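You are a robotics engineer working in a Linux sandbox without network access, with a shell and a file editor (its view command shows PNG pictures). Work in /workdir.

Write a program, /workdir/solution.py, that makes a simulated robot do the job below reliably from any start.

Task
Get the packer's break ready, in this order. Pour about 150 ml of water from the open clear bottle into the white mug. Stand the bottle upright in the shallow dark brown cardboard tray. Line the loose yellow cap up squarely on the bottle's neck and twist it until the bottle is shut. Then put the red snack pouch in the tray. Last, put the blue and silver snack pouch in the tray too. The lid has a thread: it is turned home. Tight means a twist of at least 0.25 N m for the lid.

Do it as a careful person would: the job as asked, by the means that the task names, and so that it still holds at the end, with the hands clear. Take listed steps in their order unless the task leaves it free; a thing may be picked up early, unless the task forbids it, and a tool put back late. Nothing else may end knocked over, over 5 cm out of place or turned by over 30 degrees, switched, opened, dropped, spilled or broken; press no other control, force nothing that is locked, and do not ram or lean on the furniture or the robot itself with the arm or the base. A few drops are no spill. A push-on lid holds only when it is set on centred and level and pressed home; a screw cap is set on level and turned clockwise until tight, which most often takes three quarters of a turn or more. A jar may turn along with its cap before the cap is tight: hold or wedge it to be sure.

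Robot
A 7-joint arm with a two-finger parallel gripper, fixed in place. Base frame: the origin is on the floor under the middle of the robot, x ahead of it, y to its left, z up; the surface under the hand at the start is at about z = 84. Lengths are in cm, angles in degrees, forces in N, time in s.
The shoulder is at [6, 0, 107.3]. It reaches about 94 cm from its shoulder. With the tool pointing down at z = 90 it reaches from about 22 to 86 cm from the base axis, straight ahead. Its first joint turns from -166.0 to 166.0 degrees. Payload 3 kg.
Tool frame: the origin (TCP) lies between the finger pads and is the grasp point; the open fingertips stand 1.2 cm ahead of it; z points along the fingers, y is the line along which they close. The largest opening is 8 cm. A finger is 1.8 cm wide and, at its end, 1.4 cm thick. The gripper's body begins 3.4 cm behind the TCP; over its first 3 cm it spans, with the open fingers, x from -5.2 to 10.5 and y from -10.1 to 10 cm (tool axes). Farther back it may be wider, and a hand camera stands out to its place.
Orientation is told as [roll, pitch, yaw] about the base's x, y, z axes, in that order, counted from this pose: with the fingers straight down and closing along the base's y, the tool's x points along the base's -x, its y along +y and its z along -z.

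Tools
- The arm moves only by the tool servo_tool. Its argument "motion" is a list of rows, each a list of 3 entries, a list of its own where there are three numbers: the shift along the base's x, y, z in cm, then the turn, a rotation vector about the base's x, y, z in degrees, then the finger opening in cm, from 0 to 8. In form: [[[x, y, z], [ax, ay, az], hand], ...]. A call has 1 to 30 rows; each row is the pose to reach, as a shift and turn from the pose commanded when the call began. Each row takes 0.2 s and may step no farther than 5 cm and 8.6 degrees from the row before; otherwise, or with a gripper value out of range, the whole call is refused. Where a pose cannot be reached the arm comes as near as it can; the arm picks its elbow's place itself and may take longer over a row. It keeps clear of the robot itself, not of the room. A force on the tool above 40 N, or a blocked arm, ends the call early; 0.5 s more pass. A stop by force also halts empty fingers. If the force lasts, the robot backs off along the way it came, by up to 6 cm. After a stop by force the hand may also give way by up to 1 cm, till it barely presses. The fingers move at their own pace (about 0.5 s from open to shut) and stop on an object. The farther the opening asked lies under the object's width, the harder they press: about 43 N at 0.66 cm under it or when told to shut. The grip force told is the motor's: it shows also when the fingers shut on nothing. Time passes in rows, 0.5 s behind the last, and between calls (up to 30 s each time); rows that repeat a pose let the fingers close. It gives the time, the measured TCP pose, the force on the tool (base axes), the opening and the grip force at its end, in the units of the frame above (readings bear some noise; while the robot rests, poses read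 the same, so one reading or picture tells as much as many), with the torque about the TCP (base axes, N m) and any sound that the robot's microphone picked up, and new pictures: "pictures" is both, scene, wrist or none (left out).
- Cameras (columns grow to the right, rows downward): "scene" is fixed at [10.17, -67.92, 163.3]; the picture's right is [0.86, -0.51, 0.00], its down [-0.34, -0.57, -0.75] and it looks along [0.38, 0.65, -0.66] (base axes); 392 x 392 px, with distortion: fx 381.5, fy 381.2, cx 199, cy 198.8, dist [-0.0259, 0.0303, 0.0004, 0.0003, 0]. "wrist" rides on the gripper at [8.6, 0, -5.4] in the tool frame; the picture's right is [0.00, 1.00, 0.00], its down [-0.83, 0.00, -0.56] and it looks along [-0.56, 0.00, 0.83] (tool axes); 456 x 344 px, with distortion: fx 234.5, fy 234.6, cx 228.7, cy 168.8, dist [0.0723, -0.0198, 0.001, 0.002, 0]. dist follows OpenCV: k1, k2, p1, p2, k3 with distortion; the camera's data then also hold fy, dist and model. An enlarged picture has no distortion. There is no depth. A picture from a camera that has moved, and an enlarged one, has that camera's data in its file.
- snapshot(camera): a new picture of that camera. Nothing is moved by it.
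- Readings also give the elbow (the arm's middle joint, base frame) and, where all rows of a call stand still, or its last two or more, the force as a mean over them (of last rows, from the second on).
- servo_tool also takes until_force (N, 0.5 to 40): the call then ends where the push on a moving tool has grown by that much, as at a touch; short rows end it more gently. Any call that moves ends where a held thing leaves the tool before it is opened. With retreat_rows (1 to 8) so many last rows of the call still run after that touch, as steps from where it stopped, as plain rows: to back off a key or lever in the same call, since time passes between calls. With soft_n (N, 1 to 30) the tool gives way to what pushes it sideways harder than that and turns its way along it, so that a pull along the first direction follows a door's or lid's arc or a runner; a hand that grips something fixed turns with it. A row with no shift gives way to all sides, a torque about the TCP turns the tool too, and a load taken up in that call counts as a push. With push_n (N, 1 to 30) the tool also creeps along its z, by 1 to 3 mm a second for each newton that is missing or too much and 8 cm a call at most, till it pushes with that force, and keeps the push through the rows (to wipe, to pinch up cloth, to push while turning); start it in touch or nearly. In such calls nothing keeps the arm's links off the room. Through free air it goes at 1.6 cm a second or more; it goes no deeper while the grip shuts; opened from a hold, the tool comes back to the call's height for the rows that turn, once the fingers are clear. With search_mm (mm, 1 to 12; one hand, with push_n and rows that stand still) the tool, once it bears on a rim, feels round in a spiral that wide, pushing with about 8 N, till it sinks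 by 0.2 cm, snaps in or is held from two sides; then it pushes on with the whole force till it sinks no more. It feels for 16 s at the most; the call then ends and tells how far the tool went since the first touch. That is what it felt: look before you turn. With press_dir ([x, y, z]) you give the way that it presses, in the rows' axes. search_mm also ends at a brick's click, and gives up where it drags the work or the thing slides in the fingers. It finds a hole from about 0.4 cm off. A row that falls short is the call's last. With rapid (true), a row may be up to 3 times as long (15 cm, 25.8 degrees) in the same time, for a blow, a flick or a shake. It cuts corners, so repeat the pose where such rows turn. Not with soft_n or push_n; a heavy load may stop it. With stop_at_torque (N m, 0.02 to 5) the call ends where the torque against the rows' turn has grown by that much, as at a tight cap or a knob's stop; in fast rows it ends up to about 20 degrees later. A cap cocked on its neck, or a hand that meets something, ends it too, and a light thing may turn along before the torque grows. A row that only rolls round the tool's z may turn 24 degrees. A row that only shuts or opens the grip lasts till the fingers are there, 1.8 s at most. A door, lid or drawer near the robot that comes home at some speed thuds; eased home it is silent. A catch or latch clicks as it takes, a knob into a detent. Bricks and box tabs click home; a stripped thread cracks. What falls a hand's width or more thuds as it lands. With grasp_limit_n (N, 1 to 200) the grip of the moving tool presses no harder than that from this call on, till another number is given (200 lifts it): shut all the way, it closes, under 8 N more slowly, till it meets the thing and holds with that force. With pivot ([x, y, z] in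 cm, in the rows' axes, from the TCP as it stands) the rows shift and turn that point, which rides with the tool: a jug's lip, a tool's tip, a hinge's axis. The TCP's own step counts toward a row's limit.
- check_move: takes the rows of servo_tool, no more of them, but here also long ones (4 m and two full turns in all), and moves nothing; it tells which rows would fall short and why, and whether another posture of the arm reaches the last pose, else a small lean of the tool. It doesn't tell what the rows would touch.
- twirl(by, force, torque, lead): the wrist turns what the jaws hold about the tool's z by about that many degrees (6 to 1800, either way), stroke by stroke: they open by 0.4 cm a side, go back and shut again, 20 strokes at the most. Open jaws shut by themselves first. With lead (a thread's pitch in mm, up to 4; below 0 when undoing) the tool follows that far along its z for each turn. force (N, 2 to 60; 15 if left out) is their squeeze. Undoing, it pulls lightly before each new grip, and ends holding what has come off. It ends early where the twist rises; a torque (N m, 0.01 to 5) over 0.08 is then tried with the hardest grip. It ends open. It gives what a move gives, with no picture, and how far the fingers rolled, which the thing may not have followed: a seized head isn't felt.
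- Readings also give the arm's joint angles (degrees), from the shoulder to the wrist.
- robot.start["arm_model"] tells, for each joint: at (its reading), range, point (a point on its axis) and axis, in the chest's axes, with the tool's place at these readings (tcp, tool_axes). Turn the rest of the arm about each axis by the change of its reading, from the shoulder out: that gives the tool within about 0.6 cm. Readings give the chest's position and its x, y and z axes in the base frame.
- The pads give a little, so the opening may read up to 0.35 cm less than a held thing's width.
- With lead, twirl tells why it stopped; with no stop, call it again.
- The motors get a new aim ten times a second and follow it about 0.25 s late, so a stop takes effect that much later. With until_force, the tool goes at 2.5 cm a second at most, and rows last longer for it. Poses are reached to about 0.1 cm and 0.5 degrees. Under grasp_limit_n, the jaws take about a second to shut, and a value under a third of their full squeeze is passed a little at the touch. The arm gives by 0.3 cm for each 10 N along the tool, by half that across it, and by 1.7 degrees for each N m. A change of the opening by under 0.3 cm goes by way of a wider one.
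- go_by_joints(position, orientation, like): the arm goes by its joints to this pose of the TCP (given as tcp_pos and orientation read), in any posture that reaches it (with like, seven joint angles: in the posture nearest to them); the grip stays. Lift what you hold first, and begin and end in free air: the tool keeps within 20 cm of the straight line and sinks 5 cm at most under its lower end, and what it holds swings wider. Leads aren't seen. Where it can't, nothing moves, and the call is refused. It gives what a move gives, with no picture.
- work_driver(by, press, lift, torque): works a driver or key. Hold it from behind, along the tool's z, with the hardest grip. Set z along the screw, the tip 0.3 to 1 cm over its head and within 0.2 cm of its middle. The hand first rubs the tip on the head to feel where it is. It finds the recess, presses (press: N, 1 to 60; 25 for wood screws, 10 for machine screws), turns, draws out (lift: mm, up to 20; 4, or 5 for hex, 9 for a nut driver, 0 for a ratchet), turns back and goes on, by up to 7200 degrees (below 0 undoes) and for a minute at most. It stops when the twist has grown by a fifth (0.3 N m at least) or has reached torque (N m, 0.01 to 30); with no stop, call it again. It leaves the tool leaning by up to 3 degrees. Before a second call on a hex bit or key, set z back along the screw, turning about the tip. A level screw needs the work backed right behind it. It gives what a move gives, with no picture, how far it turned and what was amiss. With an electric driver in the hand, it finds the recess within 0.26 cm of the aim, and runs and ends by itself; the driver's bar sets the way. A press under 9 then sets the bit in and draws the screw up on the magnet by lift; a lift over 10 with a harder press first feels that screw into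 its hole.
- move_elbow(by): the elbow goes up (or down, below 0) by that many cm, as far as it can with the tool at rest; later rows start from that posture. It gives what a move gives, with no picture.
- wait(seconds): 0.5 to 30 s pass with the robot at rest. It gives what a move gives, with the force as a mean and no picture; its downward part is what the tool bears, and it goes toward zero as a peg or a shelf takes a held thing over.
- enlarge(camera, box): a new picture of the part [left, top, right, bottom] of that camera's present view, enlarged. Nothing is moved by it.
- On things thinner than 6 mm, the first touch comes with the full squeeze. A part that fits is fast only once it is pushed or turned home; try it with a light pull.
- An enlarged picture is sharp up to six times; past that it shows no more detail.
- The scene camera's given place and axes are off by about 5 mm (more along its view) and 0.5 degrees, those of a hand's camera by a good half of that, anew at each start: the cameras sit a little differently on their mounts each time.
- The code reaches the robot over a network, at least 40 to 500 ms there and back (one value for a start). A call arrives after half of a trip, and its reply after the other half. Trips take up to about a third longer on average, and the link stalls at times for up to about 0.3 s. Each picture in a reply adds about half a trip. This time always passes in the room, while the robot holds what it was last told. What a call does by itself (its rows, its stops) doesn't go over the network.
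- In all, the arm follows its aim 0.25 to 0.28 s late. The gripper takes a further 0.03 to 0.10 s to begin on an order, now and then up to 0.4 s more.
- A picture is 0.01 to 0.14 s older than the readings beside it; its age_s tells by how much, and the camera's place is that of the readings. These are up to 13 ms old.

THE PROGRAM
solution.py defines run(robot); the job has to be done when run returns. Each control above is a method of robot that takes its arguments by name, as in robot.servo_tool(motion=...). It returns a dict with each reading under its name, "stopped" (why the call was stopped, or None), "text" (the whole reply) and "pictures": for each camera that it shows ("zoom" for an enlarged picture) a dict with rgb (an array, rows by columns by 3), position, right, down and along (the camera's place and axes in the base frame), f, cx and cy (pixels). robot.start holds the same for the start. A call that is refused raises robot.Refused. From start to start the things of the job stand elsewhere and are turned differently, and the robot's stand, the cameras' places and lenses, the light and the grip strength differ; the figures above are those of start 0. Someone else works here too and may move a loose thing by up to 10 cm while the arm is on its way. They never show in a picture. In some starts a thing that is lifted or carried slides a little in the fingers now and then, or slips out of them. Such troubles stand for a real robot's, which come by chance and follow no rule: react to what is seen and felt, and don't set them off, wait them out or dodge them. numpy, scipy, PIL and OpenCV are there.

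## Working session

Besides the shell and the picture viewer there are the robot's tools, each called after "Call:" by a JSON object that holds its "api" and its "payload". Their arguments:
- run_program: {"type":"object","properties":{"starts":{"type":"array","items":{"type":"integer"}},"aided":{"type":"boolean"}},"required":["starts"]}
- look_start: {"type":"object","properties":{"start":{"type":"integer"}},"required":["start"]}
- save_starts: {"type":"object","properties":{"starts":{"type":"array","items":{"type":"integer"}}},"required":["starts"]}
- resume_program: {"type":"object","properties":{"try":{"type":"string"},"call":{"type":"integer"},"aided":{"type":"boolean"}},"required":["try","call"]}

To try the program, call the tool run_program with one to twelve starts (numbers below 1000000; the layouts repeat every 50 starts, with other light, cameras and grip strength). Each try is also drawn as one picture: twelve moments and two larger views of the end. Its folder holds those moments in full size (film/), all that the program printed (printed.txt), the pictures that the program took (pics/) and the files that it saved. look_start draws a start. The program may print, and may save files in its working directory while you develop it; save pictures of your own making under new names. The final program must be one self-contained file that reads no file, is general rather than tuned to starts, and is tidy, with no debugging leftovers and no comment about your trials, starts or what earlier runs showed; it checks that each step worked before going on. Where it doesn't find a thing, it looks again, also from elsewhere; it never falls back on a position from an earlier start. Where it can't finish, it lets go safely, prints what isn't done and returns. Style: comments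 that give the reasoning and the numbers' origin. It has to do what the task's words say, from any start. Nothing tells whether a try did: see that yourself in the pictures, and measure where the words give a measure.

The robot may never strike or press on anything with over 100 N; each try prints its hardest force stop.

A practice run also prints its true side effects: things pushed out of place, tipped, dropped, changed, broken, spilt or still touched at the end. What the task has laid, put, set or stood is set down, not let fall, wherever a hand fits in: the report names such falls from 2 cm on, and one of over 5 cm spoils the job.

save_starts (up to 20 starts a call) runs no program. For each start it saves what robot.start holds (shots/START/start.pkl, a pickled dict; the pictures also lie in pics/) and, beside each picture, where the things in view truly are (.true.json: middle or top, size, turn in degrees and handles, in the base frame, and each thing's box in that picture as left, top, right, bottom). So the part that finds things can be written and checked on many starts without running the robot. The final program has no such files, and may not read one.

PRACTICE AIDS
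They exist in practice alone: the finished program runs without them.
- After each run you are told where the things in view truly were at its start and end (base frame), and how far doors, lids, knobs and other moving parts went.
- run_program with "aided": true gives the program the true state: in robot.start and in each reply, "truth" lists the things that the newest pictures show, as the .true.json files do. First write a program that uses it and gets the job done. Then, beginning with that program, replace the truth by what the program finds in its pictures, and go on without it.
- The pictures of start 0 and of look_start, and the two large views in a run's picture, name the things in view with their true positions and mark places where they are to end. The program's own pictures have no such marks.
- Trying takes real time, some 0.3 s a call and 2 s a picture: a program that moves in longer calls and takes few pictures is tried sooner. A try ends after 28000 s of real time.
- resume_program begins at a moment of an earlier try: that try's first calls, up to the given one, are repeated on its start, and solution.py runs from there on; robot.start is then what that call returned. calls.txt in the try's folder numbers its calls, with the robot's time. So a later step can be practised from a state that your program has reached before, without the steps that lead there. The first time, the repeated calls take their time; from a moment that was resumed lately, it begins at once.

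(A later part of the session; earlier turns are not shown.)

Call:
{"api": "run_program", "payload": {"starts": [423,609,620,607,135,713,721,701], "aided": true}}

```text
start 423: the program ran to its end; ended at 701 s after 294 calls; force stops 0; side effects: none; picture: runs/043_start423/film.png
truly, at the start (base frame, cm): water bottle middle [45.7, 37.1, 94.6], turned -55.0 degrees; mug middle [48.8, 8.5, 88.7], turned -55.0 degrees; card tray inside top [59.1, 54.2, 84.4], turned 90.0 degrees; snack pouch middle [40.1, 61.9, 91.1], turned -72.0 degrees; card tray middle [59.1, 54.2, 86.7], turned 90.0 degrees; snack pouch middle [55.8, 16.0, 89.5], turned -151.0 degrees; lid middle [22.6, 43.8, 84.6], turned -45.0 degrees
truly, at the end (base frame, cm): water bottle middle [62.0, 47.8, 95.0], turned -21.0 degrees; mug middle [48.8, 8.5, 88.7], turned -55.0 degrees; card tray inside top [59.2, 54.0, 84.4], turned 89.0 degrees; snack pouch middle [56.7, 59.5, 91.4], turned -67.0 degrees; card tray middle [59.2, 54.0, 86.7], turned 89.0 degrees; snack pouch middle [55.8, 48.2, 89.9], turned -83.0 degrees; lid middle [62.0, 47.8, 105.4], turned -148.0 degrees; huge carton right flap middle [31.5, 90.4, 97.5], turned to 241.0 degrees (shut 0.0, open 150.0); wide carton right flap middle [31.7, 92.1, 104.0], turned to 226.2 degrees (shut 0.0, open 150.0); ochre carton right flap middle [29.5, 92.3, 110.3], turned to 217.2 degrees (shut 0.0, open 150.0); large carton right flap middle [28.2, 94.2, 113.9], turned to 214.3 degrees (shut 0.0, open 150.0); tall carton right flap middle [26.5, 95.8, 117.8], turned to 213.3 degrees (shut 0.0, open 150.0)
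truly, parts that move: small carton front flap turns from 0 (shut) to 110 (open) degrees: 104 at the start, 104 to 104 on the way, 104 at the end; small carton left flap turns from 0 (shut) to 110 (open) degrees: 108 at the start, 108 to 108 on the way, 108 at the end; small carton back flap turns from 0 (shut) to 110 (open) degrees: 102 at the start, 102 to 102 on the way, 102 at the end; small carton right flap turns from 0 (shut) to 110 (open) degrees: 98 at the start, 98 to 98 on the way, 98 at the end; ctrl key slides from 0 (shut) to 3 (open) mm: -0 at the start, -0 to -0 on the way, -0 at the end; shift key slides from 0 (shut) to 3 (open) mm: -0 at the start, -0 to -0 on the way, -0 at the end; alt key slides from 0 (shut) to 3 (open) mm: -0 at the start, -0 to -0 on the way, -0 at the end; caps key slides from 0 (shut) to 3 (open) mm: -0 at the start, -0 to -0 on the way, -0 at the end
The break is ready.

start 609: the program ran to its end; ended at 911 s after 456 calls; force stops 0; side effects: none; picture: runs/043_start609/film.png
truly, at the start (base frame, cm): water bottle middle [21.3, 43.2, 94.6], turned 136.0 degrees; mug middle [53.5, 38.1, 88.7], turned -53.0 degrees; card tray inside top [63.1, 68.4, 84.4], turned -112.0 degrees; snack pouch middle [45.1, 52.9, 91.1], turned -43.0 degrees; card tray middle [63.1, 68.4, 86.7], turned -112.0 degrees; snack pouch middle [53.5, 15.8, 89.5], turned 23.0 degrees; lid middle [29.7, 43.9, 84.6], turned -45.0 degrees
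truly, at the end (base frame, cm): water bottle middle [63.0, 74.6, 95.0], turned -100.0 degrees; mug middle [53.5, 38.1, 88.7], turned -53.0 degrees; card tray inside top [63.3, 68.2, 84.4], turned -112.0 degrees; snack pouch middle [62.9, 67.0, 91.4], turned 36.0 degrees; card tray middle [63.3, 68.2, 86.7], turned -112.0 degrees; snack pouch middle [63.5, 61.0, 89.9], turned -167.0 degrees; lid middle [63.0, 74.6, 105.4], turned 100.0 degrees; huge carton right flap middle [38.5, 90.4, 97.5], turned to 241.0 degrees (shut 0.0, open 150.0); wide carton right flap middle [38.8, 92.1, 104.0], turned to 226.2 degrees (shut 0.0, open 150.0); ochre carton right flap middle [36.6, 92.3, 110.3], turned to 217.2 degrees (shut 0.0, open 150.0); large carton right flap middle [35.3, 94.2, 113.9], turned to 214.3 degrees (shut 0.0, open 150.0); tall carton right flap middle [33.6, 95.8, 117.8], turned to 213.3 degrees (shut 0.0, open 150.0)
truly, parts that move: small carton left flap turns from 0 (shut) to 110 (open) degrees: 108 at the start, 108 to 108 on the way, 108 at the end; small carton front flap turns from 0 (shut) to 110 (open) degrees: 104 at the start, 104 to 104 on the way, 104 at the end; wide carton front flap turns from 0 (shut) to 150 (open) degrees: 221.2 at the start, 221.2 to 221.2 on the way, 221.2 at the end; ochre carton front flap turns from 0 (shut) to 150 (open) degrees: 218.2 at the start, 218.2 to 218.2 on the way, 218.2 at the end; small carton back flap turns from 0 (shut) to 110 (open) degrees: 102 at the start, 102 to 102 on the way, 102 at the end; huge carton right flap turns from 0 (shut) to 150 (open) degrees: 241 at the start, 241 to 241 on the way, 241 at the end; wide carton right flap turns from 0 (shut) to 150 (open) degrees: 226.2 at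 the start, 226.2 to 226.2 on the way, 226.2 at the end; ochre carton right flap turns from 0 (shut) to 150 (open) degrees: 217.2 at the start, 217.2 to 217.2 on the way, 217.2 at the end
Trouble: the blue is not in the fingers
The break is ready.

start 620: the program ran to its end; ended at 765 s after 367 calls; force stops 0; side effects: none; picture: runs/043_start620/film.png
truly, at the start (base frame, cm): water bottle middle [26.0, 37.6, 94.6], turned 155.0 degrees; mug middle [40.7, 23.5, 88.7], turned 164.0 degrees; card tray inside top [63.0, 64.7, 84.4], turned 175.0 degrees; snack pouch middle [19.9, 65.0, 91.1], turned 52.0 degrees; card tray middle [63.0, 64.7, 86.7], turned 175.0 degrees; snack pouch middle [48.0, 13.6, 89.5], turned -66.0 degrees; lid middle [8.5, 50.9, 84.6], turned -45.0 degrees
truly, at the end (base frame, cm): water bottle middle [63.2, 67.1, 95.0], turned -172.0 degrees; mug middle [40.7, 23.5, 88.7], turned 164.0 degrees; card tray inside top [63.1, 64.8, 84.4], turned 174.0 degrees; snack pouch middle [68.7, 61.3, 91.4], turned 166.0 degrees; card tray middle [63.1, 64.8, 86.7], turned 174.0 degrees; snack pouch middle [57.2, 63.0, 89.9], turned -97.0 degrees; lid middle [63.2, 67.1, 105.4], turned -148.0 degrees; small carton left flap middle [59.2, 32.0, 99.0], turned to 108.0 degrees (shut 0.0, open 110.0); small carton back flap middle [70.5, 30.2, 99.5], turned to 102.0 degrees (shut 0.0, open 110.0); ctrl key middle [82.7, 54.1, 85.7], slid to -0.0 (shut 0.0, open 0.3); small carton middle [65.8, 25.5, 90.2], turned -45.0 degrees; small carton front flap middle [61.0, 20.6, 99.5], turned to 104.0 degrees (shut 0.0, open 110.0); shift key middle [84.6, 55.0, 85.7], slid to -0.0 (shut 0.0, open 0.3); alt key middle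 [84.8, 52.1, 85.7], slid to -0.0 (shut 0.0, open 0.3); caps key middle [85.6, 56.7, 85.7], slid to -0.0 (shut 0.0, open 0.3)
truly, parts that move: small carton front flap turns from 0 (shut) to 110 (open) degrees: 104 at the start, 104 to 104 on the way, 104 at the end; small carton right flap turns from 0 (shut) to 110 (open) degrees: 98 at the start, 98 to 98 on the way, 98 at the end; small carton left flap turns from 0 (shut) to 110 (open) degrees: 108 at the start, 108 to 108 on the way, 108 at the end; small carton back flap turns from 0 (shut) to 110 (open) degrees: 102 at the start, 102 to 102 on the way, 102 at the end; ctrl key slides from 0 (shut) to 3 (open) mm: -0 at the start, -0 to -0 on the way, -0 at the end; alt key slides from 0 (shut) to 3 (open) mm: -0 at the start, -0 to -0 on the way, -0 at the end; shift key slides from 0 (shut) to 3 (open) mm: -0 at the start, -0 to -0 on the way, -0 at the end; caps key slides from 0 (shut) to 3 (open) mm: -0 at the start, -0 to -0 on the way, -0 at the end
The break is ready.

start 607: the program ran to its end; ended at 810 s after 386 calls; force stops 0; side effects: none; picture: runs/043_start607/film.png
truly, at the start (base frame, cm): water bottle middle [44.7, 27.3, 94.6], turned 0.0 degrees; mug middle [26.3, 29.3, 88.7], turned 108.0 degrees; card tray inside top [81.0, 47.1, 84.4], turned -41.0 degrees; snack pouch middle [64.3, 58.9, 91.1], turned -89.0 degrees; card tray middle [81.0, 47.1, 86.7], turned -41.0 degrees; snack pouch middle [74.0, 7.0, 89.5], turned -162.0 degrees; lid middle [22.6, 43.8, 84.6], turned -45.0 degrees
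truly, at the end (base frame, cm): water bottle middle [83.6, 41.3, 95.0], turned 91.0 degrees; mug middle [26.3, 29.3, 88.7], turned 108.0 degrees; card tray inside top [80.9, 47.1, 84.4], turned -41.0 degrees; snack pouch middle [80.3, 47.2, 91.4], turned -98.0 degrees; card tray middle [80.9, 47.1, 86.7], turned -41.0 degrees; snack pouch middle [74.4, 49.2, 89.9], turned 70.0 degrees; lid middle [83.6, 41.3, 105.4], turned 165.0 degrees; small carton left flap middle [73.4, 24.9, 99.0], turned to 108.0 degrees (shut 0.0, open 110.0); ctrl key middle [96.9, 47.1, 85.7], slid to -0.0 (shut 0.0, open 0.3); shift key middle [98.7, 47.9, 85.7], slid to -0.0 (shut 0.0, open 0.3); small carton back flap middle [84.6, 23.1, 99.5], turned to 102.0 degrees (shut 0.0, open 110.0); caps key middle [99.7, 49.6, 85.7], slid to -0.0 (shut 0.0, open 0.3); alt key middle [98.9, 45.1, 85.7], slid to -0.0 (shut 0.0, open 0.3); tab key middle [100.9, 51.1, 85.7], slid to -0.0 (shut 0.0, open 0.3); tick key middle [101.9, 52.8, 85.7], slid to -0.0 (shut 0.0, open 0.3); z key middle [100.9, 45.7, 85.7], slid to -0.0 (shut 0.0, open 0.3)
truly, parts that move: small carton front flap turns from 0 (shut) to 110 (open) degrees: 104 at the start, 104 to 104 on the way, 104 at the end; small carton left flap turns from 0 (shut) to 110 (open) degrees: 108 at the start, 108 to 108 on the way, 108 at the end; small carton right flap turns from 0 (shut) to 110 (open) degrees: 98 at the start, 98 to 98 on the way, 98 at the end; small carton back flap turns from 0 (shut) to 110 (open) degrees: 102 at the start, 102 to 102 on the way, 102 at the end; ctrl key slides from 0 (shut) to 3 (open) mm: -0 at the start, -0 to -0 on the way, -0 at the end; shift key slides from 0 (shut) to 3 (open) mm: -0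 at the start, -0 to -0 on the way, -0 at the end; alt key slides from 0 (shut) to 3 (open) mm: -0 at the start, -0 to -0 on the way, -0 at the end; caps key slides from 0 (shut) to 3 (open) mm: -0 at the start, -0 to -0 on the way, -0 at the end
The break is ready.

start 135: the program ran to its end; ended at 1051 s after 436 calls; force stops 0; side effects: none; picture: runs/043_start135/film.png
truly, at the start (base frame, cm): water bottle middle [18.0, 36.8, 94.6], turned -29.0 degrees; mug middle [26.4, 45.4, 88.7], turned 54.0 degrees; card tray inside top [59.4, 61.7, 84.4], turned 54.0 degrees; snack pouch middle [38.9, 73.5, 91.1], turned 9.0 degrees; card tray middle [59.4, 61.7, 86.7], turned 54.0 degrees; snack pouch middle [37.3, 22.0, 89.5], turned -65.0 degrees; small carton left flap middle [52.2, 32.0, 99.0], turned to 108.0 degrees (shut 0.0, open 110.0); small carton front flap middle [53.9, 20.6, 99.5], turned to 104.0 degrees (shut 0.0, open 110.0); lid middle [1.4, 50.9, 84.6], turned -45.0 degrees; small carton back flap middle [63.4, 30.2, 99.5], turned to 102.0 degrees (shut 0.0, open 110.0)
truly, at the end (base frame, cm): water bottle middle [64.9, 64.7, 95.0], turned -23.0 degrees; mug middle [26.4, 45.4, 88.7], turned 54.0 degrees; card tray inside top [59.5, 61.5, 84.4], turned 54.0 degrees; snack pouch middle [56.7, 63.3, 91.4], turned -99.0 degrees; card tray middle [59.5, 61.5, 86.7], turned 54.0 degrees; snack pouch middle [57.0, 55.7, 89.9], turned -162.0 degrees; small carton left flap middle [52.2, 32.0, 99.0], turned to 108.0 degrees (shut 0.0, open 110.0); small carton back flap middle [63.4, 30.2, 99.5], turned to 102.0 degrees (shut 0.0, open 110.0); lid middle [64.9, 64.7, 105.4], turned 152.0 degrees; small carton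 front flap middle [53.9, 20.6, 99.5], turned to 104.0 degrees (shut 0.0, open 110.0); small carton middle [58.7, 25.5, 90.2], turned -45.0 degrees; small carton right flap middle [64.8, 19.3, 99.1], turned to 98.0 degrees (shut 0.0, open 110.0); ctrl key middle [75.7, 54.1, 85.7], slid to -0.0 (shut 0.0, open 0.3); alt key middle [77.7, 52.1, 85.7], slid to -0.0 (shut 0.0, open 0.3); shift key middle [77.5, 55.0, 85.7], slid to -0.0 (shut 0.0, open 0.3); z key middle [79.7, 52.8, 85.7], slid to -0.0 (shut 0.0, open 0.3)
truly, parts that move: small carton left flap turns from 0 (shut) to 110 (open) degrees: 108 at the start, 108 to 108 on the way, 108 at the end; small carton front flap turns from 0 (shut) to 110 (open) degrees: 104 at the start, 104 to 104 on the way, 104 at the end; small carton back flap turns from 0 (shut) to 110 (open) degrees: 102 at the start, 102 to 102 on the way, 102 at the end; small carton right flap turns from 0 (shut) to 110 (open) degrees: 98 at the start, 98 to 98 on the way, 98 at the end; ochre carton right flap turns from 0 (shut) to 150 (open) degrees: 217.2 at the start, 217.2 to 217.2 on the way, 217.2 at the end; huge carton right flap turns from 0 (shut) to 150 (open) degrees: 241 at the start, 241 to 241 on the way, 241 at the end; wide carton right flap turns from 0 (shut) to 150 (open) degrees: 226.2 at the start, 226.2 to 226.2 on the way, 226.2 at the end; large carton right flap turns from 0 (shut) to 150 (open) degrees: 214.3 at the start, 214.3 to 214.3 on the way, 214.3 at the end
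Trouble: the blue is not in the fingers
The break is ready.

start 713: the program ran to its end; ended at 983 s after 454 calls; force stops 0; side effects: none; picture: runs/043_start713/film.png
truly, at the start (base frame, cm): water bottle middle [30.3, 29.1, 94.6], turned -65.0 degrees; mug middle [43.9, 23.4, 88.7], turned 126.0 degrees; card tray inside top [65.5, 37.6, 84.4], turned 92.0 degrees; snack pouch middle [42.8, 45.1, 91.1], turned 27.0 degrees; card tray middle [65.5, 37.6, 86.7], turned 92.0 degrees; snack pouch middle [71.6, 3.2, 89.5], turned 155.0 degrees; ochre carton right flap middle [29.6, 85.2, 110.3], turned to 217.2 degrees (shut 0.0, open 150.0); large carton right flap middle [28.3, 87.1, 113.9], turned to 214.3 degrees (shut 0.0, open 150.0); wide carton right flap middle [31.7, 85.0, 104.0], turned to 226.2 degrees (shut 0.0, open 150.0); lid middle [22.6, 36.8, 84.6], turned -45.0 degrees
truly, at the end (base frame, cm): water bottle middle [68.4, 44.3, 95.0], turned 13.0 degrees; mug middle [43.9, 23.4, 88.7], turned 126.0 degrees; snack pouch middle [66.0, 36.7, 91.4], turned 157.0 degrees; card tray middle [65.7, 37.8, 86.7], turned 91.0 degrees; snack pouch middle [64.0, 30.9, 89.9], turned -14.0 degrees; small carton left flap middle [73.4, 17.8, 99.0], turned to 108.0 degrees (shut 0.0, open 110.0); small carton front flap middle [75.1, 6.5, 99.5], turned to 104.0 degrees (shut 0.0, open 110.0); small carton back flap middle [84.6, 16.1, 99.5], turned to 102.0 degrees (shut 0.0, open 110.0); lid middle [68.4, 44.3, 105.4], turned 135.0 degrees; small carton middle [79.9, 11.3, 90.2], turned -45.0 degrees; ctrl key middle [96.9, 40.0, 85.7], slid to -0.0 (shut 0.0, open 0.3); alt key middle [98.9, 38.0, 85.7], slid to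 -0.0 (shut 0.0, open 0.3)
truly, parts that move: ochre carton right flap turns from 0 (shut) to 150 (open) degrees: 217.2 at the start, 217.2 to 217.2 on the way, 217.2 at the end; large carton right flap turns from 0 (shut) to 150 (open) degrees: 214.3 at the start, 214.3 to 214.3 on the way, 214.3 at the end; wide carton right flap turns from 0 (shut) to 150 (open) degrees: 226.2 at the start, 226.2 to 226.2 on the way, 226.2 at the end; small carton left flap turns from 0 (shut) to 110 (open) degrees: 108 at the start, 108 to 108 on the way, 108 at the end; tall carton right flap turns from 0 (shut) to 150 (open) degrees: 213.3 at the start, 213.3 to 213.3 on the way, 213.3 at the end; small carton front flap turns from 0 (shut) to 110 (open) degrees: 104 at the start, 104 to 104 on the way, 104 at the end; small carton back flap turns from 0 (shut) to 110 (open) degrees: 102 at the start, 102 to 102 on the way, 102 at the end; huge carton right flap turns from 0 (shut) to 150 (open) degrees: 241 at the start, 241 to 241 on the way, 241 at the end
Trouble: the blue is not in the fingers
Trouble: the blue is not in the fingers
The break is ready.

start 721: the program ran to its end; ended at 720 s after 343 calls; force stops 0; side effects: none; picture: runs/043_start721/film.png
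truly, at the start (base frame, cm): water bottle middle [36.5, 46.5, 94.6], turned 168.0 degrees; mug middle [56.3, 26.2, 88.7], turned -6.0 degrees; card tray inside top [67.2, 61.4, 84.4], turned 120.0 degrees; snack pouch middle [49.7, 48.8, 91.1], turned 44.0 degrees; card tray middle [67.2, 61.4, 86.7], turned 120.0 degrees; snack pouch middle [68.1, 12.1, 89.5], turned -166.0 degrees; lid middle [22.6, 43.8, 84.6], turned -45.0 degrees
truly, at the end (base frame, cm): water bottle middle [61.4, 65.7, 95.0], turned 132.0 degrees; mug middle [56.3, 26.2, 88.7], turned -6.0 degrees; card tray inside top [67.1, 61.5, 84.4], turned 119.0 degrees; snack pouch middle [67.3, 60.9, 91.4], turned -169.0 degrees; card tray middle [67.0, 61.5, 86.7], turned 119.0 degrees; snack pouch middle [67.9, 54.9, 89.9], turned -174.0 degrees; lid middle [61.4, 65.7, 105.4], turned -114.0 degrees; small carton left flap middle [73.4, 24.9, 99.0], turned to 108.0 degrees (shut 0.0, open 110.0); small carton back flap middle [84.6, 23.1, 99.5], turned to 102.0 degrees (shut 0.0, open 110.0); small carton front flap middle [75.1, 13.6, 99.5], turned to 104.0 degrees (shut 0.0, open 110.0); small carton middle [79.9, 18.4, 90.2], turned -45.0 degrees; ctrl key middle [96.9, 47.1, 85.7], slid to -0.0 (shut 0.0, open 0.3); small carton right flap middle [86.1, 12.2, 99.1], turned to 98.0 degrees (shut 0.0, open 110.0)
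truly, parts that move: small carton front flap turns from 0 (shut) to 110 (open) degrees: 104 at the start, 104 to 104 on the way, 104 at the end; small carton left flap turns from 0 (shut) to 110 (open) degrees: 108 at the start, 108 to 108 on the way, 108 at the end; ochre carton right flap turns from 0 (shut) to 150 (open) degrees: 217.2 at the start, 217.2 to 217.2 on the way, 217.2 at the end; wide carton right flap turns from 0 (shut) to 150 (open) degrees: 226.2 at the start, 226.2 to 226.2 on the way, 226.2 at the end; huge carton right flap turns from 0 (shut) to 150 (open) degrees: 241 at the start, 241 to 241 on the way, 241 at the end; large carton right flap turns from 0 (shut) to 150 (open) degrees: 214.3 at the start, 214.3 to 214.3 on the way, 214.3 at the end; small carton back flap turns from 0 (shut) to 110 (open) degrees: 102 at the start, 102 to 102 on the way, 102 at the end; small carton right flap turns from 0 (shut) to 110 (open) degrees: 98 at the start, 98 to 98 on the way, 98 at the end
The break is ready.

start 701: the program ran to its end; ended at 693 s after 335 calls; force stops 0; side effects: none; picture: runs/043_start701/film.png
truly, at the start (base frame, cm): water bottle middle [31.7, 22.5, 94.6], turned 96.0 degrees; mug middle [28.2, 33.7, 88.7], turned -129.0 degrees; card tray inside top [70.4, 59.9, 84.4], turned 100.0 degrees; snack pouch middle [45.4, 42.4, 91.1], turned 80.0 degrees; card tray middle [70.4, 59.9, 86.7], turned 100.0 degrees; snack pouch middle [44.4, 28.2, 89.5], turned 132.0 degrees
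truly, at the end (base frame, cm): water bottle middle [74.3, 54.0, 95.0], turned -6.0 degrees; mug middle [28.2, 33.7, 88.7], turned -129.0 degrees; card tray inside top [70.5, 59.8, 84.4], turned 99.0 degrees; snack pouch middle [67.2, 61.8, 91.4], turned 98.0 degrees; card tray middle [70.5, 59.8, 86.7], turned 99.0 degrees; snack pouch middle [68.2, 53.2, 89.9], turned 113.0 degrees; lid middle [74.3, 54.0, 105.4], turned 167.0 degrees; huge carton right flap middle [31.5, 90.4, 97.5], turned to 241.0 degrees (shut 0.0, open 150.0); wide carton right flap middle [31.7, 92.1, 104.0], turned to 226.2 degrees (shut 0.0, open 150.0); ochre carton right flap middle [29.6, 92.3, 110.3], turned to 217.2 degrees (shut 0.0, open 150.0); small carton left flap middle [73.4, 24.9, 99.0], turned to 108.0 degrees (shut 0.0, open 110.0); large carton right flap middle [28.3, 94.2, 113.9], turned to 214.3 degrees (shut 0.0, open 150.0)
truly, parts that move: small carton front flap turns from 0 (shut) to 110 (open) degrees: 104 at the start, 104 to 104 on the way, 104 at the end; small carton left flap turns from 0 (shut) to 110 (open) degrees: 108 at the start, 108 to 108 on the way, 108 at the end; huge carton right flap turns from 0 (shut) to 150 (open) degrees: 241 at the start, 241 to 241 on the way, 241 at the end; wide carton right flap turns from 0 (shut) to 150 (open) degrees: 226.2 at the start, 226.2 to 226.2 on the way, 226.2 at the end; ochre carton right flap turns from 0 (shut) to 150 (open) degrees: 217.2 at the start, 217.2 to 217.2 on the way, 217.2 at the end; large carton right flap turns from 0 (shut) to 150 (open) degrees: 214.3 at the start, 214.3 to 214.3 on the way, 214.3 at the end; small carton right flap turns from 0 (shut) to 110 (open) degrees: 98 at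 the start, 98 to 98 on the way, 98 at the end; small carton back flap turns from 0 (shut) to 110 (open) degrees: 102 at the start, 102 to 102 on the way, 102 at the end
The break is ready.
```

```bash
cd /workdir; python3 dev/lg.py 043
```

```text
== 043_start135
 min bot 0.44#14 mug 0.56#46 tra 0.65#119 cap 0.51#92 red 0.44#82 blu 0.32#96 sbot 0.84#44 scap 0.53#73 sred 0.54#79 sblu 0.50#88
 weights [4.11, 3.13, 2.85, 2.7] ml 144 | sq ['40'] | costs 2.2 1.0 15.8 2.9 1.9 16.3 19.7 17.5 14.0 21.7 21.4 4.3 27.2 26.9 10.2 | seat tries 1
 rel0 285 [352, 61, 131, 168, 185]
    STOP 694.60 [ 36.68 21.85 103.96] stopped in row 9: the held thing left the tool; the commanded pose is now the measured one
   PRINT Trouble: the blue is not in the fingers
   <blu 0.63 #102> 783 inspect(blue) -> False [ 34.83 11.24 86.3 325.6 90. ] ERR 3.23 4.34 1 tilt92 cpu11
    783 inspect(blue) -> True [ 34.83 11.24 86.3 325.6 90. ] ERR 3.23 4.34 1 tilt92 cpu34
   <blu 0.75 #106> 848 inspect(blue) -> False [ 37.74 15.56 86.3 325.73 90. ] ERR 3.14 4.56 0 tilt90 cpu15
    848 inspect(blue) -> True [ 37.74 15.56 86.3 325.73 90. ] ERR 3.14 4.56 0 tilt90 cpu27
   <blu 0.71 #108> 900 inspect(blue) -> True [ 40.21 31.69 86.3 323.38 90. ] ERR 3.61 4.59 0 tilt90 cpu12
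    900 go([0]) -> None 
   <0.89 #109><0.76 #109> 931 still_there(blue) -> True [ 40.18 31.83 86.3 324.35 90. ] ERR 3.58 4.73 1 tilt90 
   <0.89 #110><0.79 #110> 935 still_there(blue) -> True [ 40.21 31.78 86.3 323.85 90. ] ERR 3.61 4.68 0 tilt90 
== 043_start423
 min bot 0.64#14 mug 0.52#46 tra 0.72#90 cap 0.65#56 red 0.50#74 blu 0.60#88 sbot 0.67#43 scap 0.53#65 sred 0.55#76 sblu 0.78#84
 weights [4.1, 3.12, 2.74, 2.65] ml 148 | sq ['27'] | costs 0.8 0.9 12.0 2.9 1.7 25.7 22.5 19.9 10.6 | seat tries 2
 rel0 230 [299, 8, 77, 115, 128]
    499 go([0]) -> None 
== 043_start607
 min bot 0.57#14 mug 0.61#46 tra 0.65#87 cap 0.55#78 red 0.47#85 blu 0.67#24 sbot 0.65#43 scap 0.59#76 sred 0.55#82 sblu 0.80#95
 weights [4.16, 3.27, 2.8, 2.7] ml 149 | sq ['32'] | costs 0.3 0.8 27.3 2.9 3.2 32.5 36.5 34.0 3.4 29.5 28.4 12.3 | seat tries 2
 rel0 27 [69, 115, 158, 203, 245, 267, 284, 286]
    669 go([0]) -> None 
== 043_start609
 min bot 0.52#14 mug 0.62#46 tra 0.66#91 cap 0.65#56 red 0.50#22 blu 0.67#110 sbot 0.77#43 scap 0.61#68 sred 0.38#86 sblu 0.82#95
 weights [4.12, 3.27, 2.69] ml 146 | sq ['29'] | costs 0.4 0.9 17.5 2.9 3.4 24.7 25.4 13.3 17.2 17.4 17.8 | seat tries 14
 rel0 222 [267, 311, 353, 38, 82, 107, 150, 160]
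   ~HALFHALF~~ 82 go([60]) -> Plan(0.4 (bottle:180/90,-45) q[104 28 -6 93 -54 132 -47]) 
    STOP 765.20 [ 53.36 15.29 103.3 ] stopped in row 9: the held thing left the tool; the commanded pose is now the measured one
   PRINT Trouble: the blue is not in the fingers
    815 inspect(blue) -> True [56.78 16.45 84. 32.64 0. ] ERR 0.08 0.15 -3 cpu22
   HALFHALF~~ 869 go([64]) -> Plan(17.8 (blue:95/40,[ 63.41 61.01 84.4 188.55 0. ],0) q[ 37 53 7 44 33 67 108]) 
== 043_start620
 min bot 0.64#14 mug 0.73#46 tra 0.67#88 cap 0.69#56 red 0.56#22 blu 0.55#100 sbot 0.70#43 scap 0.58#67 sred 0.32#75 sblu 0.50#97
 weights [4.12, 3.08, 2.71] ml 144 | sq ['44'] | costs 0.3 1.3 15.6 3.2 2.3 32.0 32.1 32.1 30.0 17.7 25.3 6.0 | seat tries 1
 rel0 11 [79, 145, 211, 251, 317, 336]
    459 go([0]) -> None 
   <0.32 #75> 500 still_there(red) -> False [19.96 65.02 84. 50.91 0. ] ERR 0.06 0.02 -1 
   <0.33 #79> 526 still_there(red) -> False [20.01 64.97 84. 49.04 0. ] ERR 0.11 -0.03 -2 
== 043_start701
 min bot 0.51#14 mug 0.59#48 tra 0.71#92 cap 0.67#58 red 0.47#22 blu 0.63#24 sbot 0.80#43 scap 0.53#68 sred 0.40#78 sblu 0.89#86
 weights [4.08, 3.31, 2.57] ml 154 | sq ['40'] | costs 0.7 1.1 1.1 13.2 3.1 4.6 18.3 17.3 31.8 39.4 | seat tries 1
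 rel0 290 [335, 19, 62, 106, 149, 173, 187]
   ~~HALFHALF~~~~ 270 go([40]) -> Plan(13.2 ((-1,-1),60) q[ 13 44 38 71 124 19 28]) 
   <blu 0.66 #90> 675 inspect(blue) -> False [67.81 53.65 84.4 99.14 0. ] ERR -0.39 0.45 -13 cpu13
== 043_start713
 min bot 0.67#14 mug 0.64#46 tra 0.71#114 cap 0.60#101 red 0.48#22 blu 0.47#105 sbot 0.76#43 scap 0.55#68 sred 0.55#75 sblu 0.56#109
 weights [4.18, 3.37, 2.79, 2.69] ml 152 | sq ['44'] | costs 0.3 0.9 10.1 3.0 1.8 17.1 16.1 24.1 33.3 29.7 23.6 | seat tries 22
 rel0 346 [41, 106, 168, 207, 238]
   <bot 1.42 #52> 307 inspect(bottle) -> True [67.4 43.59 84.4 0. 0. ] ERR 0.00 -0.01 0 
   HALFHALF~~~ 632 go([35]) -> Plan(16.1 (red:88/54,[ 65.92 36.68 84.4 150.71 0. ],0) q[ 20 12 13 112 73 20 90]) 
    STOP 725.80 [ 68.83 -1.44 100.51] stopped in row 8: the held thing left the tool; the commanded pose is now the measured one
   PRINT Trouble: the blue is not in the fingers
   <blu 0.75 #95> 786 inspect(blue) -> False [ 72.04 0.21 86.3 394.64 90. ] ERR -2.76 5.01 175 tilt103 cpu16
    786 inspect(blue) -> True [ 72.04 0.21 86.3 394.64 90. ] ERR -2.76 5.01 175 tilt103 cpu25
   <0.69 #96><0.72 #96> 825 still_there(blue) -> True [ 72.06 0.25 86.3 393.46 90. ] ERR -2.74 5.05 174 tilt103 
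   <0.62 #97><0.64 #97> 828 still_there(blue) -> True [ 72.06 0.25 86.3 393.46 90. ] ERR -2.74 5.05 174 tilt103 
    SOUND 841.90 heard thud
   PRINT Trouble: the blue is not in the fingers
   <blu 0.63 #107> 889 inspect(blue) -> False [ 66.64 -11.68 86.3 -37.13 90. ] ERR 3.64 4.02 176 tilt103 cpu11
    889 inspect(blue) -> True [ 66.64 -11.68 86.3 -37.13 90. ] ERR 3.64 4.02 176 tilt103 cpu17
   <0.69 #108><0.62 #108> 925 still_there(blue) -> True [ 67.04 -11.62 86.3 -39.29 90. ] ERR 4.04 4.08 174 tilt103 
   <0.56 #109><0.55 #109> 929 still_there(blue) -> True [ 67. -11.64 86.3 -38.51 90. ] ERR 4.00 4.06 175 tilt103 
   <blu 0.50 #112> 969 inspect(blue) -> True [ 64.39 30.87 84.4 -26.46 0. ] ERR 0.39 -0.03 -12 cpu8
== 043_start721
 min bot 0.63#14 mug 0.60#46 tra 0.68#80 cap 0.62#56 red 0.54#22 blu 0.67#91 sbot 0.66#43 scap 0.60#58 sred 0.60#75 sblu 0.80#88
 weights [4.15, 3.33, 2.72] ml 146 | sq ['22'] | costs 0.5 0.9 15.7 3.0 3.6 29.8 28.6 3.7 28.7 27.6 11.5 | seat tries 1
 rel0 347 [54, 124, 193, 233, 247, 246]
    475 go([0]) -> None 
   HALFHALF~~~ 535 go([28]) -> Plan(28.6 (red:88/54,[ 67.55 60.77 84.4 194.48 0. ],1) q[25 47 14 57 45 63 93]) 
    576 go([0]) -> None 
```

```bash
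cd /workdir; for r in 135 609 713; do echo == $r; grep -B7 "left the tool" runs/043_start$r/log.txt | sed -e 's/  */ /g' | cut -c1-170; done; grep -A3 -B3 SOUND runs/043_start713/log.txt | sed -e 's/  */ /g' | cut -c1-170; for r in 609 713; do echo == $r; awk '/lift.*cap/{f=1} f{print} /seat_cap/{exit}' runs/043_start$r/log.txt | sed -e 's/  */ /g' | cut -c1-150;  grep -m1 TURN runs/043_start$r/log.txt; head -1 runs/043_start$r/log.txt | grep -o "seat.*"; done
```

```text
== 135
 638 stow(red) -> None cpu107
~ 643 go([255]) -> Plan(0.3 None q[ 83 -5 -23 127 -35 97 -36]) 
<blu 0.73 #86> 645 inspect(blue) -> False [ 37.4 21.98 84. 295.96 0. ] ERR 0.10 -0.02 0 cpu12
 645 make_room(blue) -> False 
~~ 679 go([100]) -> Plan(14.0 (blue:95/0,0) q[ 64 -35 -25 145 -15 68 18]) 
<0.74 #87><0.73 #87> 680 still_there(blue) -> True [ 37.35 21.95 84. 295.53 0. ] ERR 0.05 -0.05 0 
<0.50 #88><0.65 #88> 684 still_there(blue) -> True [ 37.35 21.95 84. 294.67 0. ] ERR 0.05 -0.05 0 
 STOP 694.60 [ 36.68 21.85 103.96] stopped in row 9: the held thing left the tool; the commanded pose is now the measured one
== 609
~ 715 go([342]) -> Plan(0.3 None q[ 36 4 3 118 -45 86 -50]) 
<blu 0.80 #93> 716 inspect(blue) -> False [53.64 16. 84. 16.27 0. ] ERR 0.14 0.20 -6 cpu14
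 716 make_room(blue) -> False 
~ POSTURE 749.80 [100. -7. -61. 121. -44. 81. -56.] [ 91. -6. -52. 122. -43. 80. -57.] None
 751 go([25]) -> Plan(17.2 (blue:95/40,0) q[100 -7 -61 121 -44 81 -56]) 
<0.90 #94><0.82 #94> 752 still_there(blue) -> True [53.59 15.87 84. 18.62 0. ] ERR 0.09 0.07 -4 
<0.82 #95><0.81 #95> 756 still_there(blue) -> True [53.58 15.87 84. 18.8 0. ] ERR 0.08 0.07 -4 
 STOP 765.20 [ 53.36 15.29 103.3 ] stopped in row 9: the held thing left the tool; the commanded pose is now the measured one
== 713
 666 stow(red) -> None cpu48
~~~ 672 go([262]) -> Plan(0.1 None q[-27 18 16 103 50 67 69]) 
<blu 0.89 #83> 674 inspect(blue) -> False [ 71.62 3.27 84. 152.22 0. ] ERR 0.02 0.07 -2 cpu14
 674 make_room(blue) -> False 
~ 711 go([315]) -> Plan(24.1 (blue:-91/40,0) q[ -5 9 -4 110 48 56 -96]) 
<1.00 #84><0.87 #84> 712 still_there(blue) -> True [ 71.41 3.16 84. 147.71 0. ] ERR -0.19 -0.04 -7 
<0.87 #85><0.86 #85> 716 still_there(blue) -> True [ 71.41 3.16 84. 147.71 0. ] ERR -0.19 -0.04 -7 
 STOP 725.80 [ 68.83 -1.44 100.51] stopped in row 8: the held thing left the tool; the commanded pose is now the measured one
--
 786 inspect(blue) -> True [ 72.04 0.21 86.3 394.64 90. ] ERR -2.76 5.01 175 tilt103 cpu25
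 786 make_room(blue) -> False 
~~ 824 go([40]) -> Plan(33.3 (blue:95/70,0) q[ -33 47 37 60 -8 88 -128]) 
<0.69 #96><0.72 #96> 825 still_there(blue) -> True [ 72.06 0.25 86.3 393.46 90. ] ERR -2.74 5.05 174 tilt103 
<0.62 #97><0.64 #97> 828 still_there(blue) -> True [ 72.06 0.25 86.3 393.46 90. ] ERR -2.74 5.05 174 tilt103 
 838 lift() -> None w5.75 sq44 foot[72.15 0.26 98.41] blue[74.7, -4.8, 98.0] y-142 t103 
 SOUND 841.90 heard thud
~ POSTURE 841.90 [-17. 7. -5. 114. 29. 124. 26.] [-15. 10. 15. 115. -20. 68. -31.] the held thing left the tool; the commanded pose is now the measured one
<0.69 #96><0.72 #96> 825 still_there(blue) -> True [ 72.06 0.25 86.3 393.46 90. ] ERR -2.74 5.05 174 tilt103 
<0.62 #97><0.64 #97> 828 still_there(blue) -> True [ 72.06 0.25 86.3 393.46 90. ] ERR -2.74 5.05 174 tilt103 
 838 lift() -> None w5.75 sq44 foot[72.15 0.26 98.41] blue[74.7, -4.8, 98.0] y-142 t103 
 SOUND 841.90 heard thud
~ POSTURE 841.90 [-17. 7. -5. 114. 29. 124. 26.] [-15. 10. 15. 115. -20. 68. -31.] the held thing left the tool; the commanded pose is now the measured one
PRINT Trouble: the blue is not in the fingers
 846 let_go() -> None 
== 609
 302 lift() -> None w3.06 sq29 foot[29.58 43.89 95.85] cap[29.6, 43.9, 96.5] y-45 t0 
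~~ 309 go([6]) -> Plan(3.4 (45,45) q[ 61 25 -17 86 10 35 -183]) 
<1.75 #60> 310 still_there(bottle) -> True [63.51 61.39 84.4 0. 0. ] ERR 0.01 -0.01 0 
 318 set_down(3.50) -> 105.68 w3.06 sq29 foot[ 62.9 61.9 105.68] cap[62.9, 61.9, 106.3] y60 t0 
<1.48 #61> 320 still_there(bottle) -> True [63.46 61.42 84.4 0. 0. ] ERR -0.04 0.02 0 
 320 check_hold([0.71 0.71 0. ]) -> None w3.06 sq29 foot[ 59.49 57.41 107.1 ] cap[59.5, 57.4, 107.8] y61 t0 
 326 set_down(1.85) -> 105.64 w3.06 sq28 foot[ 63.35 61.42 105.64] cap[63.4, 61.5, 106.3] y60 t0 
 330 set_down(1.85) -> 105.65 w3.06 sq29 foot[ 63.37 61.43 105.65] cap[63.4, 61.5, 106.3] y60 t0 
 334 set_down(1.85) -> 105.64 w3.06 sq29 foot[ 63.59 61.54 105.64] cap[63.6, 61.6, 106.3] y60 t0 
 338 set_down(1.85) -> 105.61 w3.06 sq29 foot[ 63.4 61.57 105.61] cap[63.4, 61.6, 106.3] y61 t0 
 342 set_down(1.85) -> 105.65 w3.06 sq29 foot[ 63.56 61.29 105.65] cap[63.6, 61.3, 106.3] y61 t0 
 346 set_down(1.85) -> 105.63 w3.06 sq29 foot[ 63.26 61.33 105.63] cap[63.3, 61.3, 106.3] y60 t0 
 350 set_down(1.85) -> 105.63 w3.06 sq29 foot[ 63.49 61.16 105.63] cap[63.5, 61.2, 106.3] y60 t0 
 354 set_down(1.85) -> 105.63 w3.06 sq29 foot[ 63.32 61.49 105.63] cap[63.3, 61.5, 106.3] y60 t0 
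 358 set_down(1.85) -> 105.58 w3.06 sq29 foot[ 63.47 61.33 105.58] cap[63.5, 61.4, 106.3] y60 t0 
 362 set_down(1.85) -> 105.64 w3.06 sq29 foot[ 63.38 61.23 105.64] cap[63.4, 61.3, 106.3] y58 t2 
 366 set_down(1.85) -> 105.95 w3.05 sq29 foot[ 63.74 61.75 105.95] cap[63.8, 61.8, 106.5] y54 t5 
 372 set_down(3.50) -> 105.89 w3.05 sq29 foot[ 62.96 61.82 105.89] cap[63.0, 61.9, 106.4] y54 t4 
<1.59 #63> 374 still_there(bottle) -> True [63.47 61.38 84.4 0. 0. ] ERR -0.03 -0.02 0 
 374 check_hold([0.71 0.71 0. ]) -> None w3.05 sq29 foot[ 59.55 57.51 107.05] cap[59.6, 57.5, 107.8] y54 t4 
 380 set_down(1.85) -> 105.64 w3.05 sq29 foot[ 63.48 61.53 105.64] cap[63.5, 61.6, 106.4] y54 t4 
 384 set_down(1.85) -> 105.49 w3.05 sq29 foot[ 63.42 61.2 105.49] cap[63.4, 61.2, 106.3] y55 t4 
 391 set_down(3.50) -> 105.63 w3.05 sq29 foot[ 62.83 61.89 105.63] cap[62.8, 61.9, 106.4] y54 t4 
<1.51 #65> 394 still_there(bottle) -> True [63.46 61.44 84.4 0. 0. ] ERR -0.04 0.04 0 
 394 check_hold([0.71 0.71 0. ]) -> None w3.05 sq29 foot[ 59.69 57.55 106.93] cap[59.7, 57.6, 107.7] y55 t4 
 400 set_down(1.85) -> 105.01 w3.05 sq29 foot[ 63.47 61.35 105.01] cap[63.5, 61.3, 105.8] y54 t4 
 400 seat_cap(45,([ 59.36 57.27 108.86],[[ 0.59 0.71 0.4 ]
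   TURN F [-0. -1.  8.] [1. 0. 9.] T [-0.2, 0.06, 0.03] w 3.05 bottle[63.5, 61.4, 95.0] y-84 t1 cap[63.4, 61.3, 105.7] y9 t1 rel 267 
seat [-0.42 -0.03  0.53 -0.18]
== 713
 341 lift() -> None w3.06 sq44 foot[22.59 36.64 96.04] cap[22.6, 36.7, 96.7] y-45 t0 
~~ 348 go([42]) -> Plan(1.8 (15,70) q[ 10 12 30 105 -32 37 -135]) 
<1.60 #60> 349 still_there(bottle) -> True [67.52 43.49 84.4 0. 0. ] ERR 0.12 -0.11 0 
 357 set_down(3.50) -> 105.64 w3.02 sq44 foot[ 67.39 44.08 105.64] cap[67.3, 44.1, 106.3] y75 t0 
<1.59 #61> 360 still_there(bottle) -> True [67.48 43.54 84.4 0. 0. ] ERR 0.08 -0.06 0 
 360 check_hold([0.97 0.26 0. ]) -> None w3.02 sq44 foot[ 61.89 42.14 107.12] cap[61.8, 42.1, 107.8] y75 t0 
 366 set_down(1.85) -> 105.66 w3.02 sq44 foot[ 67.41 43.42 105.66] cap[67.4, 43.4, 106.3] y75 t0 
 370 set_down(1.85) -> 105.66 w3.02 sq44 foot[ 67.29 43.5 105.66] cap[67.2, 43.5, 106.3] y75 t0 
 373 set_down(1.85) -> 105.65 w3.02 sq44 foot[ 67.66 43.6 105.65] cap[67.6, 43.6, 106.3] y74 t0 
 377 set_down(1.85) -> 105.65 w3.02 sq44 foot[ 67.25 43.66 105.65] cap[67.2, 43.6, 106.3] y74 t0 
 381 set_down(1.85) -> 105.67 w3.02 sq44 foot[ 67.48 43.45 105.67] cap[67.4, 43.4, 106.3] y75 t0 
 385 set_down(1.85) -> 105.67 w3.02 sq44 foot[ 67.28 43.71 105.67] cap[67.2, 43.7, 106.3] y74 t0 
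 389 set_down(1.85) -> 105.65 w3.02 sq44 foot[ 67.4 43.34 105.65] cap[67.3, 43.3, 106.3] y75 t0 
 393 set_down(1.85) -> 105.66 w3.02 sq44 foot[ 67.64 43.63 105.66] cap[67.6, 43.6, 106.3] y74 t0 
 397 set_down(1.85) -> 105.68 w3.02 sq44 foot[ 67.59 43.49 105.68] cap[67.5, 43.5, 106.3] y74 t0 
 401 set_down(1.85) -> 105.66 w3.02 sq44 foot[ 67.25 43.43 105.66] cap[67.2, 43.4, 106.3] y74 t0 
 405 set_down(1.85) -> 105.68 w3.02 sq45 foot[ 67.76 43.68 105.68] cap[67.7, 43.7, 106.3] y74 t0 
 409 set_down(1.85) -> 105.66 w3.02 sq44 foot[ 67.24 43.52 105.66] cap[67.2, 43.5, 106.3] y74 t0 
 413 set_down(1.85) -> 105.66 w3.02 sq44 foot[ 67.19 43.26 105.66] cap[67.1, 43.2, 106.3] y74 t0 
 417 set_down(1.85) -> 105.65 w3.02 sq44 foot[ 67.72 43.68 105.65] cap[67.7, 43.7, 106.3] y75 t0 
 422 set_down(1.85) -> 105.66 w3.02 sq44 foot[ 67.74 43.46 105.66] cap[67.7, 43.4, 106.3] y74 t0 
 426 set_down(1.85) -> 105.66 w3.02 sq44 foot[ 67.14 43.38 105.66] cap[67.1, 43.4, 106.3] y75 t0 
 430 set_down(1.85) -> 105.65 w3.02 sq44 foot[ 67.84 43.63 105.65] cap[67.8, 43.6, 106.3] y74 t0 
 434 set_down(1.85) -> 105.64 w3.02 sq44 foot[ 66.99 43.73 105.64] cap[66.9, 43.7, 106.3] y75 t0 
 438 set_down(1.85) -> 105.66 w3.02 sq44 foot[ 67.07 43.33 105.66] cap[67.0, 43.3, 106.3] y75 t0 
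 442 set_down(1.85) -> 105.64 w3.02 sq43 foot[ 67.97 43.9 105.64] cap[67.9, 43.9, 106.3] y75 t0 
 446 set_down(1.85) -> 105.67 w3.02 sq44 foot[ 67.77 43.57 105.67] cap[67.7, 43.5, 106.3] y75 t0 
 452 set_down(3.50) -> 105.67 w3.02 sq44 foot[ 67.27 44.13 105.67] cap[67.2, 44.1, 106.3] y74 t0 
<1.62 #63> 455 still_there(bottle) -> True [67.47 43.53 84.4 0. 0. ] ERR 0.07 -0.07 0 
 455 check_hold([0.97 0.26 0. ]) -> None w3.02 sq44 foot[ 61.91 42.17 107.19] cap[61.9, 42.2, 107.9] y75 t0 
 462 set_down(1.85) -> 104.99 w3.02 sq44 foot[ 67.38 43.53 104.99] cap[67.3, 43.5, 105.7] y74 t0 
 462 seat_cap(15,([ 61.83 42.09 108.83],[[ 0.8 0.26 0.54]
   TURN F [-0. -1.  8.] [ 0. -0.  6.] T [-0.11, -0.11, 0.01] w 3.02 bottle[67.5, 43.7, 95.0] y45 t0 cap[67.5, 43.7, 105.6] y4 t0 rel 41 
seat [ 0.16 -0.19 -0.66 -0.15]
```

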